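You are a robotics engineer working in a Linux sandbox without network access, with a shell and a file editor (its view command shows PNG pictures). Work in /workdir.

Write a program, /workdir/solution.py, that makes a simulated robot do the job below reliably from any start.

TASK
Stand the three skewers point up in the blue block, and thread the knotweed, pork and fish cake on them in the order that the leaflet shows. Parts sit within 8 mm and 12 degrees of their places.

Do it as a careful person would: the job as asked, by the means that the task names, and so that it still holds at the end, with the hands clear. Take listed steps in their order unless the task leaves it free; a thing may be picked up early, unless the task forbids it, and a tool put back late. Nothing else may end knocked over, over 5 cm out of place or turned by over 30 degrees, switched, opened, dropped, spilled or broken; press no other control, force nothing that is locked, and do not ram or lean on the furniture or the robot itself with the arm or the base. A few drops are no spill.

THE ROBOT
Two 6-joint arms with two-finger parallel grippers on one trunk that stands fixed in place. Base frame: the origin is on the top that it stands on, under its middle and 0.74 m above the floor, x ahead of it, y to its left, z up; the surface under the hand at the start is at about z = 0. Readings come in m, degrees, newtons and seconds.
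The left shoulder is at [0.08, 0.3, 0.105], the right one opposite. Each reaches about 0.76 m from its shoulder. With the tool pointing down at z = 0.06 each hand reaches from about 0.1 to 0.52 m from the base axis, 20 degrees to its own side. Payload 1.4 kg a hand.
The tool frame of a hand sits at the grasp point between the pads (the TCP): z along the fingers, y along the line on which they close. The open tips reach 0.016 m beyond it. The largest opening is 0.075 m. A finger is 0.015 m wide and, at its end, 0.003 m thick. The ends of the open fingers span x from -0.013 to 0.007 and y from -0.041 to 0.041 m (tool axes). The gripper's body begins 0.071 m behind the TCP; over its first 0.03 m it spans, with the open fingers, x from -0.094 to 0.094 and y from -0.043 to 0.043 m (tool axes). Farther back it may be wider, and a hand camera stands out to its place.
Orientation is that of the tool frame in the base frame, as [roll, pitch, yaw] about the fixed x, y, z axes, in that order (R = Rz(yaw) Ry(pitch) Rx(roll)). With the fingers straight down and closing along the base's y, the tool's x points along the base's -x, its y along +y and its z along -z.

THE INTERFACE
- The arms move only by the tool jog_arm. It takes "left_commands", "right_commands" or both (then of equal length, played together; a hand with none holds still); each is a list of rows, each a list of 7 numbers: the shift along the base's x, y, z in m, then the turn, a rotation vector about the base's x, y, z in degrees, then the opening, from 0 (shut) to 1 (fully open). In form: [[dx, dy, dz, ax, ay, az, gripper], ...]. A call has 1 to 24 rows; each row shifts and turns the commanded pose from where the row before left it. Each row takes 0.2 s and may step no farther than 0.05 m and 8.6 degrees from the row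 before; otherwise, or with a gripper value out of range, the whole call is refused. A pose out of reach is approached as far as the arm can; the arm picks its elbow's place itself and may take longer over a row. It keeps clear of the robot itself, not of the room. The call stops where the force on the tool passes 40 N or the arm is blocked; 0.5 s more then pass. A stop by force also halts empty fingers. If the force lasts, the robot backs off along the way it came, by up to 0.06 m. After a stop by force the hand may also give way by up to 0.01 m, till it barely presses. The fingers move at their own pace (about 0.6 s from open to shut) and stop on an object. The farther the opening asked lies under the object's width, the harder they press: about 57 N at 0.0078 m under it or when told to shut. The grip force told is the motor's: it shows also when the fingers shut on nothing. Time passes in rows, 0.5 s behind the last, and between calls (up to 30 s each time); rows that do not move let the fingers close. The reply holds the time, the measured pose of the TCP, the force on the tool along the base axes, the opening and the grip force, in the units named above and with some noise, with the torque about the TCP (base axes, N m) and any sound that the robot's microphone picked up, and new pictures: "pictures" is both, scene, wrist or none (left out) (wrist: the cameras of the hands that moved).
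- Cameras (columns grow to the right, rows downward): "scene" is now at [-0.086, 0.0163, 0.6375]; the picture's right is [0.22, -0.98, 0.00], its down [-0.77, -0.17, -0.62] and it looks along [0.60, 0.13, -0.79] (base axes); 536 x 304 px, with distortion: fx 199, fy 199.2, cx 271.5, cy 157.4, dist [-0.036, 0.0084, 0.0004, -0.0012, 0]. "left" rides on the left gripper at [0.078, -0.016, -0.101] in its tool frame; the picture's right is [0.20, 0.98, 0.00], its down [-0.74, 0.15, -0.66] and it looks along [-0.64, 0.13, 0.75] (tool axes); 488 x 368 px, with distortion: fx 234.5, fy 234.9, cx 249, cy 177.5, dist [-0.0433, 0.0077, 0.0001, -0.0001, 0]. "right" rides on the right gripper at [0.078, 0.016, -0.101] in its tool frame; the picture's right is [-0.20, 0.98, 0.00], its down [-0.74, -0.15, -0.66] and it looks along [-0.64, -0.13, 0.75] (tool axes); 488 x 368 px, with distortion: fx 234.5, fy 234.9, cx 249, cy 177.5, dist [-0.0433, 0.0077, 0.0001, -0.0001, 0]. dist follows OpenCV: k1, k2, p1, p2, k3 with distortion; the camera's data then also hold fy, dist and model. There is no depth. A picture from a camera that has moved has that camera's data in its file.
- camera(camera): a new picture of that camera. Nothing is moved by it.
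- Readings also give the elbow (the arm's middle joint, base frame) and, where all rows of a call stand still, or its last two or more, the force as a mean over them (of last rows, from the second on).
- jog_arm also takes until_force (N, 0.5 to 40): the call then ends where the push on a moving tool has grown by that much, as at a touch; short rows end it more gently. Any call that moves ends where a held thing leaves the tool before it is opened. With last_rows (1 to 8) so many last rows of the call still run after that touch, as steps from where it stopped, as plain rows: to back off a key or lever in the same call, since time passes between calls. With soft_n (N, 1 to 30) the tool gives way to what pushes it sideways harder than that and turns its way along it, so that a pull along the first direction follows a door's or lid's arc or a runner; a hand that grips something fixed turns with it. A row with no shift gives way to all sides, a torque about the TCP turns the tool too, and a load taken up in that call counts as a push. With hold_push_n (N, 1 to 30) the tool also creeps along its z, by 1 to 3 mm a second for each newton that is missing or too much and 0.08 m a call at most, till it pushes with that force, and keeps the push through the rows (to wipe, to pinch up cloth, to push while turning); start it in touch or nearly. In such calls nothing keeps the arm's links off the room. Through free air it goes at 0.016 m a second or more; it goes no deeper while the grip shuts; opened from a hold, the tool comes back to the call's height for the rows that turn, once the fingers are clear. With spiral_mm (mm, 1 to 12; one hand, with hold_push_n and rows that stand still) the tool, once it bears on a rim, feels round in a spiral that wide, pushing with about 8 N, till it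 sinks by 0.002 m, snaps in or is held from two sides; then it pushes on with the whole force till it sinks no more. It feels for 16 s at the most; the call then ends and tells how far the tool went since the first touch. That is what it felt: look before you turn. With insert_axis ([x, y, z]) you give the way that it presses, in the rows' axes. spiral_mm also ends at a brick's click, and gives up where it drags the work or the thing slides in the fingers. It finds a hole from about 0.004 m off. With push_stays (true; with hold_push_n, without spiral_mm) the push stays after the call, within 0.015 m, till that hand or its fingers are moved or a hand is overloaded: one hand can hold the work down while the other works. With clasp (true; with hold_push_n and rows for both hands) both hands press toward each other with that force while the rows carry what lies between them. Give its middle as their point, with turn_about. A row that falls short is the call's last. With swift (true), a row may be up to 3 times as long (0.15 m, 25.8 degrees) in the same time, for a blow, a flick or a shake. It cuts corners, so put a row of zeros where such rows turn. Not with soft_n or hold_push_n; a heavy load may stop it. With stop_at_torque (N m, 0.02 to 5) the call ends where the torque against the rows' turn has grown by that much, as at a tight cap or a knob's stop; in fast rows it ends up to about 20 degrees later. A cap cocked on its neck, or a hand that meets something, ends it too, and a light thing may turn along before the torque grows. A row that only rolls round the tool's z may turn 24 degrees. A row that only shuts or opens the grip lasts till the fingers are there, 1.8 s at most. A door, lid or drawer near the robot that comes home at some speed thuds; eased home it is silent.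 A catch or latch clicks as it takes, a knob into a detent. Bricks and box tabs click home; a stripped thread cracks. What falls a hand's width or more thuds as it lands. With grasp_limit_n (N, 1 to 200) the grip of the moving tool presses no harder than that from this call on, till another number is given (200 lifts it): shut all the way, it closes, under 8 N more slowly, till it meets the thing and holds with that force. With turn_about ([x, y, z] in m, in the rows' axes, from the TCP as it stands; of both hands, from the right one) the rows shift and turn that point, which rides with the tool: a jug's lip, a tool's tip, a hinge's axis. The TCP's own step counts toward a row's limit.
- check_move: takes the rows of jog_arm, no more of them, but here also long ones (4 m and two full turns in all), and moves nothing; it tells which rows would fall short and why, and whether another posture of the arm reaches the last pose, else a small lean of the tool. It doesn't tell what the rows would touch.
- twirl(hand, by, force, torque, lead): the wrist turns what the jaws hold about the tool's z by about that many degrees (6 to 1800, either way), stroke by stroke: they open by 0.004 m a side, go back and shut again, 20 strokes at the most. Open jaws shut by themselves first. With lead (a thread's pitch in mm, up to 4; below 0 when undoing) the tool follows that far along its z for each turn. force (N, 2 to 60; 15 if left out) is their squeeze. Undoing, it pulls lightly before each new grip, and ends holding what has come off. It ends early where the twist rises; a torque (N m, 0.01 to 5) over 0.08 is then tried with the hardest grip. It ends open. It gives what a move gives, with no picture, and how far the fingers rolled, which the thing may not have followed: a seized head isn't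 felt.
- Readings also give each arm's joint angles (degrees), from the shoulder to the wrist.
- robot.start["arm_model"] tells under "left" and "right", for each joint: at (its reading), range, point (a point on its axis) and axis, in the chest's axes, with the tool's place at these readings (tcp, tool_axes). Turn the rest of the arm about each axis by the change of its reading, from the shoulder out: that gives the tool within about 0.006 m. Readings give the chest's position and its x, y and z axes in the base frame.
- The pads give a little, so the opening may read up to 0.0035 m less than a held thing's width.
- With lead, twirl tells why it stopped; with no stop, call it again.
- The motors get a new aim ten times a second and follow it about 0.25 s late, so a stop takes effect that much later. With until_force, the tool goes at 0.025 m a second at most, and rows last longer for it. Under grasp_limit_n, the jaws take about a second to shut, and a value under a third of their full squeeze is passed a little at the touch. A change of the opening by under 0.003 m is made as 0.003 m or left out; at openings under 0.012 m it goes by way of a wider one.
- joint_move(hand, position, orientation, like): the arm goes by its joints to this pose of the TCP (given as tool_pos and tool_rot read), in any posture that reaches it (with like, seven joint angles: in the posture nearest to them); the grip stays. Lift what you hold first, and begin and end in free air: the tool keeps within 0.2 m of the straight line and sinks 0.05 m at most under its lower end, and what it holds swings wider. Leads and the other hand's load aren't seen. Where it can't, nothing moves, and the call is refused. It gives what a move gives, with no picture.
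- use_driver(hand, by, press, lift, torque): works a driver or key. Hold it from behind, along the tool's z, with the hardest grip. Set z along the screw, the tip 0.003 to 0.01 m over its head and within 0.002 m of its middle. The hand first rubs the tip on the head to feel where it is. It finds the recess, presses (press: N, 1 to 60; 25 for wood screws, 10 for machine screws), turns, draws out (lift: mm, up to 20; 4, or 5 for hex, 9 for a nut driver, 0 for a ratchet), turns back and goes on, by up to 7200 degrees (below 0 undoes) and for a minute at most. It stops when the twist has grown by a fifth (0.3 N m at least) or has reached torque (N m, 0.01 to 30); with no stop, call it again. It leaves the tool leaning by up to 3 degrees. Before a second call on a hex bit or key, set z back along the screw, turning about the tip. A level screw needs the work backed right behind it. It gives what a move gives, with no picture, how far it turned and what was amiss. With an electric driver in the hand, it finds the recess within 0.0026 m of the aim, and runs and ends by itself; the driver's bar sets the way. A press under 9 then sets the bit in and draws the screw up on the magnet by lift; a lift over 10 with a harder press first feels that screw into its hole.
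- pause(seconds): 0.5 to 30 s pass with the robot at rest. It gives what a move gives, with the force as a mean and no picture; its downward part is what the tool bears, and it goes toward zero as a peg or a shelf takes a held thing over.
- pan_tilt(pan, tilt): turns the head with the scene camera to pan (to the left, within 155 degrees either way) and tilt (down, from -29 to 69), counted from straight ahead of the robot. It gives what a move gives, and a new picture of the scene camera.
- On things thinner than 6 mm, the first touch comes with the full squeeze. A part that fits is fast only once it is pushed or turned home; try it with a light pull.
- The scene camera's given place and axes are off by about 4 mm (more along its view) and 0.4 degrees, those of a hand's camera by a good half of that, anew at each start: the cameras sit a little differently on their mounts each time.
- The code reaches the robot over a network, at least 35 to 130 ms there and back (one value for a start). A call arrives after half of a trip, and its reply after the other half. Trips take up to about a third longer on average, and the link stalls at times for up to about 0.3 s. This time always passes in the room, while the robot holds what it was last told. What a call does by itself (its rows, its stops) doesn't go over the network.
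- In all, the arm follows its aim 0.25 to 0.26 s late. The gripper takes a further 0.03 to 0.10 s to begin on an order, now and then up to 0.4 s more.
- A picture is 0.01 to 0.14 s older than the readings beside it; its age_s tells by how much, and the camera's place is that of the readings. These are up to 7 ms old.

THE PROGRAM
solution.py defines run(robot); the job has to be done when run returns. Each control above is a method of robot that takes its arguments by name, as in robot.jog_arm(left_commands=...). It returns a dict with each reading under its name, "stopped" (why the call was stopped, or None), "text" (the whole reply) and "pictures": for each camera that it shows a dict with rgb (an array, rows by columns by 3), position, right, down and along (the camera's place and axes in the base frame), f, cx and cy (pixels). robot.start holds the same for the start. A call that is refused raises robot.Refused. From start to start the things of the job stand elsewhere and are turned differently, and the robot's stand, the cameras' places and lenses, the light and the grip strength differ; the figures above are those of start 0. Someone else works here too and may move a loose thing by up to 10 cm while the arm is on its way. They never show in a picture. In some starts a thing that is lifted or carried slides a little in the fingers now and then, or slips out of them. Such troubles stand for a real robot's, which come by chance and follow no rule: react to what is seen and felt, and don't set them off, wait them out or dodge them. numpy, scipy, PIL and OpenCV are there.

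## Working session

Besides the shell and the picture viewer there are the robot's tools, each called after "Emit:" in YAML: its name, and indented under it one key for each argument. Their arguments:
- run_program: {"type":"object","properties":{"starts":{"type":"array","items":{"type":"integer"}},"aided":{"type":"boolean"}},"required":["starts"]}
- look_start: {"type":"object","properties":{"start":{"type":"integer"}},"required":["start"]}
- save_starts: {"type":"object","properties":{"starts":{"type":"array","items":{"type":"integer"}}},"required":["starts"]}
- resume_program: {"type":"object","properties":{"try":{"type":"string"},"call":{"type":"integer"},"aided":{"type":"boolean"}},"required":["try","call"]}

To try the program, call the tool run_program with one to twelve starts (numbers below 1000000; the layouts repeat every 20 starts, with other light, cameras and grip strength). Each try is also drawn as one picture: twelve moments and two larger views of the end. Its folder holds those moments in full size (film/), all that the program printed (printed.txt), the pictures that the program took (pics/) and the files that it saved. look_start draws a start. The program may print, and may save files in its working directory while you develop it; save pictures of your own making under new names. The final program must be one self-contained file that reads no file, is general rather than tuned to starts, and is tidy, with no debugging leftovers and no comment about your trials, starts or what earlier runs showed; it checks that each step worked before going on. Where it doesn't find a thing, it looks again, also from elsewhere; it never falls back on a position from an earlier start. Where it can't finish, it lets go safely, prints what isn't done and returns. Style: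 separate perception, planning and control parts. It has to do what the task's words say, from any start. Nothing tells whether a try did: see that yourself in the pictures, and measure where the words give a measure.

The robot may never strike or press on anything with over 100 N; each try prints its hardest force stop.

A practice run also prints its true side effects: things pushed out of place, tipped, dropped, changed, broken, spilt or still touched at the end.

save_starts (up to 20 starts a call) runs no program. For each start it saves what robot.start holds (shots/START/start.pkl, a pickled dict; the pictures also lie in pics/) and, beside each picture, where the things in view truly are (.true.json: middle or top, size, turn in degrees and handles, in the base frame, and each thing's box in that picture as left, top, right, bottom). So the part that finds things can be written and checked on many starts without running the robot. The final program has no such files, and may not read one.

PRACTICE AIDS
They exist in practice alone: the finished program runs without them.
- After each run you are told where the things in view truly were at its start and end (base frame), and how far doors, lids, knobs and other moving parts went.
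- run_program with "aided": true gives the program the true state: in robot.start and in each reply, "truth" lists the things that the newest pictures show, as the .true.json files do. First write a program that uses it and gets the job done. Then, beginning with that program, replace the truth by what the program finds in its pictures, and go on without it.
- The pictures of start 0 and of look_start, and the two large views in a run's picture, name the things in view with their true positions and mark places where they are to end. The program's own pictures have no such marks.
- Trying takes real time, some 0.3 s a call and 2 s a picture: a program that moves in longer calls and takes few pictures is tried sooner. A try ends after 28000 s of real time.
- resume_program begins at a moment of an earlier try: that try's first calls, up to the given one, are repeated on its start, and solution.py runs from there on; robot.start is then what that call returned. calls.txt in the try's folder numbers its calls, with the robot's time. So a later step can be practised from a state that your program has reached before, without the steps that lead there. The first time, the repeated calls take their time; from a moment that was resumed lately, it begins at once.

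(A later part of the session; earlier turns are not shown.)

```bash
cd /workdir; cat dev/src/20_world.py dev/src/40_hand.py
```

```text
HEAP_KINDS = ("knotweed", "pork")
GOOD_MATCH, POOR_MATCH = 0.48, 0.3


@dataclass(eq=False)
class Thing:
    """A skewer or a ring, with its pose on what carries it: the table, a box or a hand.

    In a hand, seat is its pose as the fingers took it, and source the tool's pose then.
    """
    kind: str
    on: str
    local: np.ndarray
    match: float = 1.0
    seat: np.ndarray = None
    source: np.ndarray = None

    def extent(self):
        """The two ends of its axis in its own frame, and a radius that holds it."""
        if self.kind == "skewer":
            return np.outer([0, SKEWER_LENGTH + 0.003], UP), 0.0035
        radius, height = RING_SIZE[self.kind]
        return np.outer([-height / 2, height / 2], UP), radius


@dataclass(eq=False)
class Stack:
    """A slot of the block: what the leaflet wants on it, and what is there.

    It is unsure while one more ring may have got on to it unseen.
    """
    wanted: list
    skewer: Thing = None
    rings: list = field(default_factory=list)
    unsure: bool = False

    def top(self):
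        """How far up the skewer, from its foot, the next ring will rest."""
        return (BOX_SIZE["block"][2] - SLOT_FLOOR["block"]
                + sum(RING_SIZE[ring.kind][1] for ring in self.rings))


def in_slot(box, index):
    """The two poses on a box that a skewer can have in a slot."""
    quarter = np.pi / 2 * (box == "holder")
    spots = on_table((index - 1) * SLOT_PITCH[box], 0, quarter + np.array([0, np.pi]))
    return shifted(spots, UP * SLOT_FLOOR[box])


def slot_of(skewer):
    return round(skewer.local[0, 3] / SLOT_PITCH[skewer.on]) + 1


def upright(skewer):
    """The pose on its box of a standing skewer, without its lean."""
    poses = in_slot(skewer.on, slot_of(skewer))
    return poses[(poses[:, :3, 0] @ skewer.local[:3, 0]).argmax()]


def seated(kind, local):
    """A thing's pose in the tool frame once the pads have squared it up between them."""
    axis, across = unit(local[:3, 2] * [1, 0, 1]), np.array([0.0, 1, 0])
    if kind != "skewer":
        return frame(np.c_[np.cross(across, axis), across, axis], local[:3, 3] * [1, 0, 1])
    pad = frame(origin=apply(local, UP * apply(inverse(local), PAD)))
    twist = np.r_[np.cross(local[:3, 2], axis), -pad[1, 3] * across]
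    return nudged(pad, twist) @ inverse(pad) @ local


class World:
    """What is known of the table, kept up to date from pictures."""

    def __init__(self, hands):
        self.hands = hands
        self.survey = Survey({side: hand.model for side, hand in hands.items()})
        self.card, self.trays, self.things, self.stacks = None, {}, [], []

    # The books

    def other(self, hand):
        return self.hands[SIDES[1 - SIDES.index(hand.side)]]

    def carrier(self, name):
        if name in SIDES:
            return self.hands[name].pose
        return self.survey.pose(name) if name in BOXES else np.eye(4)

    def pose(self, thing):
        return self.carrier(thing.on) @ thing.local

    def put(self, thing, on, pose):
        thing.on, thing.local = on, inverse(self.carrier(on)) @ pose

    def held(self, hand):
        return next((thing for thing in self.things if thing.on == hand.side), None)

    def loose(self, *kinds):
        return [t for t in self.things if t.kind in kinds and t.on in ("table", "holder")]

    def supply(self, kind):
        """The loose rings of a kind that are still needed, the surest first."""
        needed = sum(stack.wanted[len(stack.rings):].count(kind) for stack in self.stacks)
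        return sorted(self.loose(kind), key=lambda ring: -ring.match)[:needed]

    def free_slots(self, box):
        taken = [slot_of(t) for t in self.things if t.kind == "skewer" and t.on == box]
        return [slot for slot in range(SKEWERS) if slot not in taken]

    def lacks_skewer(self):
        return sum(thing.kind == "skewer" for thing in self.things) < SKEWERS

    def ground(self):
        """Points on which a loose ring could rest: the table and the tops of the boxes."""
        spots = table_spots(0.003, FLOOR)
        for kind, (x, y, z) in BOX_SIZE.items():
            local = apply(inverse(self.carrier(kind)), spots)
            outside = (abs(local[:, :2]) - [x / 2, y / 2]).max(1)
            spots[outside < 0, 2] = z
            spots = spots[(outside < -0.002) | (outside > 0.007)]
        for thing in self.things:
            if thing.on in BOXES:
                spots = spots[length(spots[:, :2] - self.pose(thing)[:2, 3]) > 0.013]
        return spots

    # What hides what

    def thing_spheres(self, without=()):
        """The leaflet, the boxes and the rings, as far as they hide what is behind them."""
        width, height = CARD_SIZE
        sheet = filled((-width / 2, -0.01, -0.03), (width / 2, height, 0), 0.016)
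        found = [carried(self.card @ CARD_FACE, sheet)]
        for kind, (x, y, z) in BOX_SIZE.items():
            box = filled((-x / 2, -y / 2, 0), (x / 2, y / 2, z), 0.012)
            found.append(carried(self.carrier(kind), box))
        for thing in self.things:
            if thing.kind != "skewer" and thing.on not in without:
                ends, radius = thing.extent()
                found.append(rod(*apply(self.pose(thing), ends / 4), radius, 2))
        return np.vstack(found)

    def placed_spheres(self):
        """All of each thing that is in a hand or on a box, so that it is not found once more."""
        found = [np.zeros((0, 4))]
        for thing in self.things:
            if thing.on != "table":
                ends, radius = thing.extent()
                count = int(length(ends[1] - ends[0]) / radius) + 2
                found.append(rod(*apply(self.pose(thing), 0.9 * ends), 1.1 * radius, count))
        return np.vstack(found)

    def robot_spheres(self, without=None):
        found = []
        for hand in self.hands.values():
            if hand is not without:
                tool, points, _ = hand.model.forward(hand.q, hand.play)
                found.append(carried(tool, hand_spheres(hand.side, round(hand.opening, 3))))
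                found.append(link_spheres(points))
        return np.vstack(found)

    def spheres(self, without=None):
        return np.vstack([self.robot_spheres(without), self.thing_spheres()])

    # The large things

    def picture(self, camera, data):
        hand = self.hands.get(camera)
        picture = Picture(camera, data, hand and (hand.q, hand.play, hand.reading))
        picture.pose = self.survey.predict(picture)[0]
        picture.hide_behind(self.robot_spheres())
        return picture

    def track(self, picture):
        """Takes a picture into the survey; gives the boxes that are not where they were."""
        astray = self.survey.add(picture, self.spheres)
        picture.hide_behind(self.spheres())
        return astray

    def find_box(self, picture, kind):
        """Looks all over the table for a box; tells whether it had moved."""
        place, match = find_on_table(picture, BOXES[kind], np.arange(0, np.pi, 10 * DEG))
        if match < 0.25:
            raise Setback(f"the {kind} is not in sight")
        known = place_of(self.carrier(kind))
        place[2] = known[2] + wrap(place[2] - known[2], np.pi)
        if length((place - known) * [1, 1, 0.1]) > 0.008:
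            self.survey.loosen(kind, 0.5 * Survey.UNKNOWN_PLACE, place)
            return True
        self.survey.loosen(kind, 0.2 * Survey.UNKNOWN_PLACE)
        return False

    def find_card(self, picture):
        place, match = find_on_table(picture, BLUE_PRINT, DEG * np.arange(-32, 33, 4))
        if match < 0.15:
            raise Setback("the leaflet is not in sight")
        if self.card is None or length(place[:2] - self.card[:2, 3]) > 0.015:
            self.card = on_table(*place)

    def read_card(self, picture):
        """Betters the leaflet's place from a near picture, and reads it."""
        picture.hide_behind(self.robot_spheres())
        place, match = refine_place([picture], BLUE_PRINT, place_of(self.card),
                                    [0.012, 0.012, 3 * DEG], (8, 6, 4, 3, 2, 1.5, 1.5))
        if match > 0.2:
            self.card = on_table(*place)
        return read_leaflet(picture, self.card)

    def holder_match(self, picture):
        """How well the holder fits a picture, standing about where it stood."""
        pose = self.carrier("holder")
        return max(match_of([picture], BOXES["holder"], pose),
                   fit([picture], BOXES["holder"], pose, pose, [0, 0, DEG, 0.0015, 0.0015, 0])[1])

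    # The small things

    def note_rings(self, picture):
        """Brings the loose rings up to date with a picture."""
        picture.hide_behind(np.vstack([self.spheres(), self.placed_spheres()]))
        unseen = self.loose(*RING_SIZE)
        for pose, match, kind in find_rings(picture, self.ground()):
            ring = next((r for r in unseen if length((r.local - pose)[:3, 3]) < 0.01), None)
            if match > GOOD_MATCH and ring is None:
                self.things.append(Thing(kind, "table", pose, match))
            elif match > GOOD_MATCH:
                unseen.remove(ring)
                alike = kind == ring.kind and is_standing(pose) == is_standing(ring.local)
                if alike or match > refine_ring(picture, ring.kind, ring.local)[1] + 0.08:
                    ring.kind, ring.local, ring.match = kind, pose, (match + ring.match) / 2
        for ring in unseen:
            in_view = SOLIDS[ring.kind].share_seen(picture, ring.local) > 0.9
            if in_view and picture.is_near(ring.local[:3, 3]):
                ring.match = min(ring.match, refine_ring(picture, ring.kind, ring.local)[1])
                if ring.match < POOR_MATCH:
                    self.things.remove(ring)

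    def lying_skewer(self, picture):
        """A skewer that lies about in a picture, or None."""
        picture.hide_behind(np.vstack([self.spheres(), self.placed_spheres()]))
        pose, match = find_lying_skewer(picture)
        return Thing("skewer", "table", pose) if match > 0.4 else None

    def note_lying(self, pictures, skewer):
        """Books a lying skewer, which may point either way, if the pictures show it."""
        middle = frame(origin=UP * SKEWER_LENGTH / 2)
        centre, solid = skewer.local @ middle, SOLIDS["skewer"]
        doubt = np.array([8 * DEG, 2 * DEG, 10 * DEG, 0.002, 0.008, 0.008])
        fits = []
        for spin in (0, np.pi):
            pose = centre @ frame(turn([0, spin, 0])) @ inverse(middle)
            pose = fit(pictures, solid, pose, centre, doubt, (6, 5, 4, 3, 3, 2, 2))[0]
            fits.append(fit(pictures, solid, pose, centre, 0.3 * doubt))
        skewer.local, match = max(fits, key=lambda entry: entry[1])
        if match > GOOD_MATCH:
            self.things.append(skewer)
        return match > GOOD_MATCH

    def note_standing(self, pictures, skewer):
        """Betters how a skewer leans in its slot; gives the match."""
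        lean = twist_between(upright(skewer), skewer.local)
        start = self.carrier(skewer.on) @ nudged(upright(skewer), 0.7 * lean)
        low = next((stack.top() for stack in self.stacks if stack.skewer is skewer), 0.03)
        pivot = frame(origin=apply(start, 0.015 * UP))
        pose, match = fit(pictures, Skewer(low + 0.002), start, pivot,
                          [1.3 * DEG, 1.3 * DEG, 0, 0.0004, 0.0004, 0.0007])
        if match > POOR_MATCH:
            self.put(skewer, skewer.on, pose)
        return match

    def note_planted(self, pictures, box, local):
        """Books a skewer in a slot if the pictures show it there."""
        skewer = Thing("skewer", box, local)
        if self.note_standing(pictures, skewer) < GOOD_MATCH:
            return False
        self.things.append(skewer)
        if box == "block":
            self.stacks[slot_of(skewer)].skewer = skewer
        return True

    def note_held(self, pictures, hand):
        """Betters how a thing sits in the fingers, where it may have slid; gives the match.

        The first picture is that of the hand's own camera.
        """
        thing, tool = self.held(hand), pictures[0].pose @ inverse(hand.model.lens(hand.lens))
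        if thing.kind == "skewer":
            solid, pivot = SOLIDS["skewer"], tool @ frame(origin=PAD)
        else:
            solid = Ring(thing.kind, hand.opening + 0.0007)
            pivot = tool @ frame(origin=thing.seat[:3, 3])
        doubt = np.array([0.7 * DEG, 2.2 * DEG, 0.7 * DEG, 0.0015, 0.0006, 0.0015])
        pose, match = fit(pictures, solid, tool @ thing.seat, pivot, doubt)
        if match < 0.7:
            wider = doubt * [2, 5, 2, 3, 1.5, 4]
            slid = fit(pictures, solid, pose, pivot, wider, (5, 4, 3, 3, 2, 2))[0]
            slid, better = fit(pictures, solid, slid, pivot, doubt)
            if better > max(match + 0.08, 0.4):
                pose, match, thing.seat = slid, better, seated(thing.kind, inverse(tool) @ slid)
        thing.match = match
        if match > POOR_MATCH:
            self.put(thing, hand.side, pose)
        return match

    def note_twist(self, pictures, skewer):
        """Betters how far a held skewer has rolled between the pads."""
        roll = on_table(0, 0, paddle_twist(pictures, self.pose(skewer)))
        skewer.seat, skewer.local = skewer.seat @ roll, skewer.local @ roll

    def note_threaded(self, pictures, stack, least):
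        """Books the next ring of a stack if the pictures show it there with some least match."""
        kind = stack.wanted[len(stack.rings)]
        pose = self.pose(stack.skewer) @ frame(origin=UP * (stack.top() + RING_SIZE[kind][1] / 2))
        pose, match = fit(pictures, SOLIDS[kind], pose, pose, [DEG, DEG, 0, 0.0015, 0.0015, 0.0007],
                          (2, 1.5, 1, 1))
        if match > least:
            stack.rings.append(Thing(kind, "block", inverse(self.carrier("block")) @ pose))
            self.things.append(stack.rings[-1])
            stack.unsure = False
        return match > least
# =========================================================================================
# Control
# =========================================================================================

# The jaws close more slowly for a light grip. On the soft pork they also stop at a width.
FULL_FORCE = 200
GRIP_FORCES = {"skewer": FULL_FORCE, "knotweed": 7, "fish cake": 4, "pork": 1}
PORK_WIDTHS = (0.024, 0.024, 0.022, 0.02)
LEAST_GRIP = 0.3

# From this depth on, a skewer that is let go drops home by itself
CAUGHT = 0.006


class Link:
    """The robot's calls, and the latest of each reading."""

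    def __init__(self, robot):
        self.robot, self.readings = robot, dict(robot.start)

    def call(self, name, **arguments):
        try:
            reply = getattr(self.robot, name)(**arguments)
        except self.robot.Refused as refusal:
            raise Setback(f"the robot refused a call: {refusal}") from refusal
        self.readings.update(reply)
        return reply


class Hand:
    """Moves one arm. Poses given to it are true ones, as far as its model knows them."""

    def __init__(self, link, side):
        self.link, self.side = link, side
        chain = Chain(link.readings["arm_model"][side], link.readings["chest position"])
        self.model = ArmModel(chain)
        self.sight = Picture(side, link.readings["pictures"][side])
        self.sight.hide_behind(carried(self.reading, hand_spheres(side, FULL_OPENING)))
        self.lens = inverse(self.reading) @ self.sight.given
        self.jaws, self.play, self.resting = FULL_OPENING, np.zeros(6), False
        self.margin, self.shunned = WIDE_MARGIN, []

    def read(self, name):
        return self.link.readings[f"{self.side}_{name}"]

    @property
    def reading(self):
        rotation = Rotation.from_euler("xyz", self.read("tool_rot"), degrees=True)
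        return frame(rotation.as_matrix(), self.read("tool_pos"))

    @property
    def q(self):
        """The joint angles, from the tool's pose where that agrees: it is read more finely."""
        coarse = np.radians(self.read("joint angles"))[Chain.JOINTS]
        fine = self.model.chain.backward(self.reading)
        return fine if abs(fine - coarse).max() < 3 * DEG else coarse

    @property
    def pose(self):
        return self.model.forward(self.q, self.play)[0]

    @property
    def opening(self):
        return self.read("opening")

    def send(self, twists, passed=(), **options):
        """Plays rows of twists; gives why the arm stopped early, or None."""
        start, stopped, short = self.q, None, False
        rows = [[*map(float, twist[3:]), *map(float, np.degrees(twist[:3])),
                 float(np.clip(self.jaws / FULL_OPENING, 0, 1))] for twist in twists]
        while rows and not stopped and not short:
            reply = self.link.call("jog_arm", **{f"{self.side}_commands": rows[:24]}, **options)
            stopped, short, rows = reply["stopped"], "out of reach" in reply["text"], rows[24:]
        end = self.q
        self.play = np.clip(self.play + (end - start) / (0.1 * DEG), -1, 1)
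        for posture in passed:
            self.play = np.where(abs(end - posture) > 0.6 * DEG, np.sign(end - posture), self.play)
        return stopped

    def paced(self, postures, pace):
        """The way on through postures in steps of about pace metres, easing off toward the end."""
        postures = np.vstack([self.q, postures])
        dense = np.vstack([np.linspace(a, b, int(abs(b - a).max() / (2 * DEG)) + 2)
                           for a, b in zip(postures, postures[1:])])
        twists = twists_along(self.model.chain.forward(dense)[0])
        sizes = np.maximum(length(twists[:, 3:]), 0.22 * length(twists[:, :3]))
        effort = np.r_[0, np.cumsum(sizes)]
        steps = np.r_[np.ones(int(effort[-1] / pace)), 0.7, 0.3]
        marks = np.r_[0, np.cumsum(steps)] / steps.sum() * effort[-1]
        return np.stack([np.interp(marks, effort, angles) for angles in dense.T], -1)

    def follow(self, postures, pace, **options):
        """Moves on through postures. A light grip may stop that although the load is there."""
        self.resting = False
        for _ in range(6):
            passed = self.paced(postures, pace)
            twists = twists_along(self.model.chain.forward(passed)[0])
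            stopped = self.send(twists, passed, **options)
            if not (stopped and "left the tool" in stopped and self.presses(LEAST_GRIP)):
                break
            postures = passed[1 + span(passed[:-1], self.q).argmin():]
        return stopped

    def slide(self, goal, pace=0.01, **options):
        """Moves straight to a pose; gives why the arm stopped early, or None."""
        postures = self.model.backward(straight(self.pose, goal, 0.01)[1:], self.play)
        if not np.isfinite(postures).all():
            raise Setback("a pose is out of the arm's reach")
        return self.follow(postures, pace, **options)

    def settle(self, goal, point=(0, 0, 0), within=0.0007, tries=4):
        """Corrects the arm until a point, in tool axes, is where the goal pose has it."""
        for _ in range(tries):
            if length(apply(goal, point) - apply(self.pose, point)) < within:
                break
            self.slide(goal)

    @contextlib.contextmanager
    def returning_to(self, pose):
        """However the work in a tight place ends, the hand goes straight back out of it."""
        try:
            yield
        finally:
            self.slide(pose, 0.007)
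            self.settle(pose, within=0.005, tries=2)

    def set_jaws(self, opening, force=FULL_FORCE, rows=2):
        self.jaws = opening
        self.send(np.zeros((rows, 6)), grasp_limit_n=force)

    def presses(self, least):
        """Whether the jaws press with some force; a low reading is taken again."""
        for _ in range(2):
            if self.read("grasp_force") <= least:
                self.link.call("pause", seconds=0.5)
        return self.read("grasp_force") > least

    def grip(self, kind):
        if kind != "pork":
            self.set_jaws(0, GRIP_FORCES[kind])
            return
        opening = self.jaws
        for width in PORK_WIDTHS:
            self.set_jaws(width, GRIP_FORCES[kind], 6)
            if self.presses(2 * LEAST_GRIP):
                return
            self.set_jaws(opening)

    def has_hold(self, kind):
        if kind == "skewer":
            return 0.001 < self.opening < 2 * SKEWER_RADIUS + 0.003
        width = 2 * RING_SIZE[kind][0]
        return width / 2 < self.opening < width + 0.002 and self.presses(LEAST_GRIP)

    def feel_for_hole(self):
        self.send(np.zeros((4, 6)), hold_push_n=4, spiral_mm=3, insert_axis=[0, 0, -1])
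```

```bash
cd /workdir/tmp; export OPENBLAS_NUM_THREADS=1; time python3 ../dev/dry.py 10,0.157,-0.003,-11 2>&1 | tail -30
```

```text
== 10,0.157,-0.003,-11
[299] Setback: the pork cannot be threaded as it is held.
[448] Done.
10 cpu 49 calls 448 rows 2779
real	0m48.940s
user	0m48.777s
sys	0m0.353s
```

```bash
cd /workdir; cat dev/inno.py | head -60; cat dev/dry.py | head -120; ls runs | tail -30
```

```text
"""innovation of each hand picture against posture"""
import sys;sys.path.insert(0,'/workdir/dev')
import replay,wrap,os,cv2,numpy as np,pickle
wrap.FITS=open(os.devnull,'wb');OUT=[]
def setup(wrap,sol):
    if hasattr(sol,'_i'): return
    sol._i=1;old=sol.Survey.add
    def f(s,p,h):
        pred=s.predict(p)[0];B=s.pose('block')
        r=old(s,p,h)
        if p.posture is not None:
            q=p.posture[0];m=s.models[p.camera];B2=s.pose('block')
            (ma,),(se,)=sol.BOXES['block'].contrast(p,B2[None],2)
            d=sol.twist_between(sol.inverse(B)@pred,sol.inverse(B2)@p.pose)
            OUT.append((run,len(wrap.REC.log),p.camera,q,m.chain.weight_torques(q),d,ma,se,p not in s.sights,r,p.jitter[0]>.002))
        return r
    sol.Survey.add=f
for run in sys.argv[2:]:
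    replay.replay(run,quiet=True,setup=setup)
    pickle.dump(OUT,open(sys.argv[1],'wb'))
"""Kinematic dry run of the planning on saved starts: perception is stubbed with the truth."""
import sys,os,pickle,json,time,traceback
os.environ['OPENBLAS_NUM_THREADS']='1'
sys.path.insert(0,'/workdir/dev')
import wrap,sol
from sol import *
import wrap
class Fake:
    class Refused(Exception): pass
    def __init__(s,S):
        s.start=pickle.load(open(f'/workdir/shots/{S}/start.pkl','rb'));s.r=dict(s.start)
        s.truth={}
        for c in ('scene','left','right'):
            for t in json.load(open(f'/workdir/shots/{S}/pics/000_{c}.true.json'))['things']: s.truth[t['name'],tuple(t['centre'])]=t
        for n,c in {17:[('knotweed ring',(.175,.381,.013))],4:[('pork roll',(.228,-.402,.012))]}.get(S,[]): s.truth[n,c]=dict(name=n,centre=c,yaw=0,tilt=0)
        s.ch={k:Chain(s.start['arm_model'][k],s.start['chest position']) for k in SIDES};s.rows=0
        s.lens={k:inverse(s.tool(k))@Picture(k,s.start['pictures'][k]).given for k in SIDES}
    def tool(s,k): return frame(Rotation.from_euler('xyz',s.r[k+'_tool_rot'],degrees=True).as_matrix(),s.r[k+'_tool_pos'])
    def jog_arm(s,**a):
        k=next(k for k in SIDES if k+'_commands' in a);T=s.tool(k)
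        for row in a[k+'_commands']:
            assert length(np.array(row[:3]))<.05 and length(np.array(row[3:6]))<8.6,row
            T=nudged(T,np.r_[np.radians(row[3:6]),row[:3]]);s.rows+=1
        q=s.ch[k].backward(T);o=row[6]*.075
        if not np.isfinite(q).all(): return dict(s.r,stopped=None,text='out of reach')
        s.r.update({k+'_tool_pos':T[:3,3],k+'_tool_rot':Rotation.from_matrix(T[:3,:3]).as_euler('xyz',degrees=True),k+'_joint angles':np.insert(np.degrees(q),2,0),k+'_opening':max(o,.0025),k+'_grasp_force':4*(o<.023)})
        return dict(s.r,stopped=None,text='')
    def camera(s,camera):
        P=s.tool(camera)@s.lens[camera];d=dict(s.start['pictures'][camera],position=P[:3,3],right=P[:3,0],down=P[:3,1],along=P[:3,2])
        return dict(pictures={camera:d},stopped=None,text='')
    def pause(s,**a): return dict(s.r,stopped=None,text='')
    def pan_tilt(s,**a): return dict(pictures=s.start['pictures'],stopped=None,text='')
FK=None
def stub():
    ot=World.track;oo=Job.overview
    def overview(j):
        if j.world.card is None:
            oo(j)
            if FK.block is not None: j.world.survey.state[Survey.PART['block']]=FK.block
        return False
    Job.overview=overview
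    World.track=lambda w,p:ot(w,p) if p.camera=='scene' else []
    sol.fit=lambda pics,solid,pose,*a:(pose,.8)
    Hand.has_hold=lambda h,k:True
    Hand.grip=lambda h,k:h.set_jaws(.003 if k=='skewer' else 2*RING_SIZE[k][0]-.001)
    World.note_twist=lambda *a:None
    opb=Job.put_back;oso=Job.strike_off
    def put_back(j,hand):
        t=j.world.held(hand);got=[]
        Job.strike_off=lambda j,t:(got.append(j.world.pose(t)),oso(j,t))
        try: opb(j,hand)
        finally: Job.strike_off=oso
        if t.kind!='skewer': j.world.things.append(Thing(t.kind,'table',shifted(got[0],-.001*UP),.7));wrap.note('SET DOWN',got[0][:3,3]*1000)
    Job.put_back=put_back
    World.holder_match=lambda *a:.5
    World.read_card=lambda w,p:[['pork','knotweed']*2,['knotweed','fish cake','knotweed','pork'],['fish cake','knotweed']*2]
    def note_rings(w,p):
        if not hasattr(w,'got'):
            w.got=1
            for t in FK.truth.values():
                k=next((k for k in RING_SIZE if t['name'].startswith(k) and 'tray' not in t['name']),None)
                if k:
                    y=np.radians(t['yaw'])
                    w.things.append(Thing(k,'table',frame(origin=t['centre']) if t['tilt']<45 else along([np.cos(y),np.sin(y),0],t['centre']),.7))
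            for k,n in (('knotweed',6),('pork',3),('fish cake',3)):
                while len(w.loose(k))<n:
                    P=np.array([r.local[:3,3] for r in w.loose(*RING_SIZE)]);m=np.mean([r.local[:3,3] for r in w.loose(k)],0)
                    c=m+np.stack(grid(np.arange(-.04,.041,.01),np.arange(-.05,.051,.01),[0]),-1);c=c[length(c[:,None]-P).min(1).argmax()]
                    w.things.append(Thing(k,'table',frame(origin=[*c[:2],.012]),.7))
    World.note_rings=note_rings
    def ft(pics,g):
        for t in FK.truth.values():
            if 'tray' in t['name'] and length(np.subtract(t['centre'][:2],g[-1][:2]))<.1: return on_table(*t['centre'][:2],np.radians(t['yaw']))
        return on_table(*g[-1])
    sol.find_tray=ft
def dry(S,out,block=None,tweak=None):
    global FK
    FK=Fake(S);FK.block=block;wrap.F=out;wrap.REC=wrap.Rec(FK);wrap.REC.out=open(os.devnull,'wb');t=time.process_time()
    if tweak: tweak(FK)
    try: sol.run(wrap.REC)
    except Exception: print(traceback.format_exc()[-1200:])
    print(S,'cpu %.0f calls %d rows %d'%(time.process_time()-t,len(wrap.REC.log),FK.rows),flush=True)
if __name__=='__main__':
    Job.ATTEMPTS=3;stub();wrap.install();wrap.keep=lambda *a:0
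    for a in sys.argv[1:]:
        S,*b=a.split(',');print('==',a,flush=True);dry(int(S),open(f'/workdir/tmp/dry{a}.txt','w'),np.array(b,float)*[1,1,DEG] if b else None)
021_start16
021_start18
021_start3
021_start9
022_start12
022_start13
022_start14
022_start15
022_start16
022_start18
022_start3
022_start9
023_start20
023_start21
023_start22
023_start23
023_start24
023_start25
023_start26
023_start27
023_start28
023_start39
024_start21
024_start24
024_start29
024_start30
024_start31
024_start32
024_start33
024_start39
```

```bash
cd /workdir; ls -la tmp/*.pkl | tail; cat > tmp/i2.py <<'E'
import pickle,glob,numpy as np
O=[]
for f in glob.glob('/workdir/tmp/inn*.pkl'): O+=pickle.load(open(f,'rb'))
print(len(O),set(o[0] for o in O))
q=np.degrees([o[3] for o in O]);tq=np.array([o[4] for o in O]);d=np.array([np.degrees(np.linalg.norm(o[5][:3])) for o in O]);ma=np.array([o[6] for o in O]);se=np.array([o[7] for o in O]);ast=np.array([bool(o[9]) for o in O])
y=abs(q[:,4]-90)
for lo,hi in ((0,30),(30,45),(45,55),(55,60),(60,65),(65,70),(70,90)):
    for neg in (0,1):
        m=(y>=lo)&(y<hi)&((tq[:,3]<0.15)==neg)
        if m.any(): print(lo,hi,'lowtq' if neg else '     ',m.sum(),'inn max %.2f'%d[m].max(),'astray',ast[m].sum(),'match med %.2f'%np.median(ma[m]),'elbow max %.0f'%q[m,2].max())
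E
python3 tmp/i2.py
```

```text
-rw-r--r-- 1 agent agent    7216499 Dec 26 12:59 tmp/rings4.pkl
-rw-r--r-- 1 agent agent   31560456 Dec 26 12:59 tmp/rings5.pkl
-rw-r--r-- 1 agent agent   12627805 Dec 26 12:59 tmp/rings6.pkl
-rw-r--r-- 1 agent agent   24345903 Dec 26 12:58 tmp/rings7.pkl
-rw-r--r-- 1 agent agent     694279 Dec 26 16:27 tmp/rows.pkl
-rw-r--r-- 1 agent agent 1153640999 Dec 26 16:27 tmp/twist.pkl
-rw-r--r-- 1 agent agent     454081 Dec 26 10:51 tmp/views0.pkl
-rw-r--r-- 1 agent agent     564843 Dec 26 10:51 tmp/views12.pkl
-rw-r--r-- 1 agent agent     623368 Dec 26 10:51 tmp/views14.pkl
-rw-r--r-- 1 agent agent     539651 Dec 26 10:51 tmp/views3.pkl
0 set()Traceback (most recent call last):
  File "/workdir/tmp/i2.py", line 6, in <module>
    y=abs(q[:,4]-90)
          ~^^^^^
IndexError: too many indices for array: array is 1-dimensional, but 2 were indexed
```

```bash
cd /workdir; ls -lat tmp/*.pkl | head -5; df -h /workdir | tail -1; rm -f tmp/twist.pkl
```

```text
-rw-r--r-- 1 agent agent     212946 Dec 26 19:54 tmp/i0.pkl
-rw-r--r-- 1 agent agent     210587 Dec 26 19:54 tmp/i1.pkl
-rw-r--r-- 1 agent agent      93198 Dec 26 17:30 tmp/grip3.pkl
-rw-r--r-- 1 agent agent    1078807 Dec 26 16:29 tmp/guard.pkl
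-rw-r--r-- 1 agent agent     694279 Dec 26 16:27 tmp/rows.pkl
/dev/vda        252G   19G   63G  24% /
```

```bash
cd /workdir; sed -i "s#tmp/inn\*.pkl#tmp/i[01].pkl#" tmp/i2.py; python3 tmp/i2.py
```

```text
1464 {'024_start30', '024_start32', '024_start39', '024_start24', '024_start21', '024_start31', '024_start29', '024_start33'}
0 30       935 inn max 5.37 astray 2 match med 0.30 elbow max 154
0 30 lowtq 46 inn max 0.18 astray 0 match med 0.19 elbow max 135
30 45       227 inn max 3.63 astray 0 match med 0.39 elbow max 154
30 45 lowtq 9 inn max 0.23 astray 0 match med 0.00 elbow max 135
45 55       92 inn max 2.70 astray 1 match med 0.37 elbow max 155
45 55 lowtq 14 inn max 9.70 astray 0 match med 0.49 elbow max 130
55 60       28 inn max 4.35 astray 0 match med 0.30 elbow max 154
55 60 lowtq 7 inn max 0.25 astray 0 match med 0.44 elbow max 137
60 65       42 inn max 5.50 astray 0 match med 0.34 elbow max 153
60 65 lowtq 7 inn max 1.01 astray 0 match med 0.45 elbow max 138
65 70       25 inn max 0.54 astray 0 match med 0.12 elbow max 157
65 70 lowtq 8 inn max 1.10 astray 0 match med 0.50 elbow max 154
70 90       12 inn max 0.59 astray 0 match med 0.29 elbow max 158
70 90 lowtq 12 inn max 1.42 astray 3 match med 0.26 elbow max 162
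```

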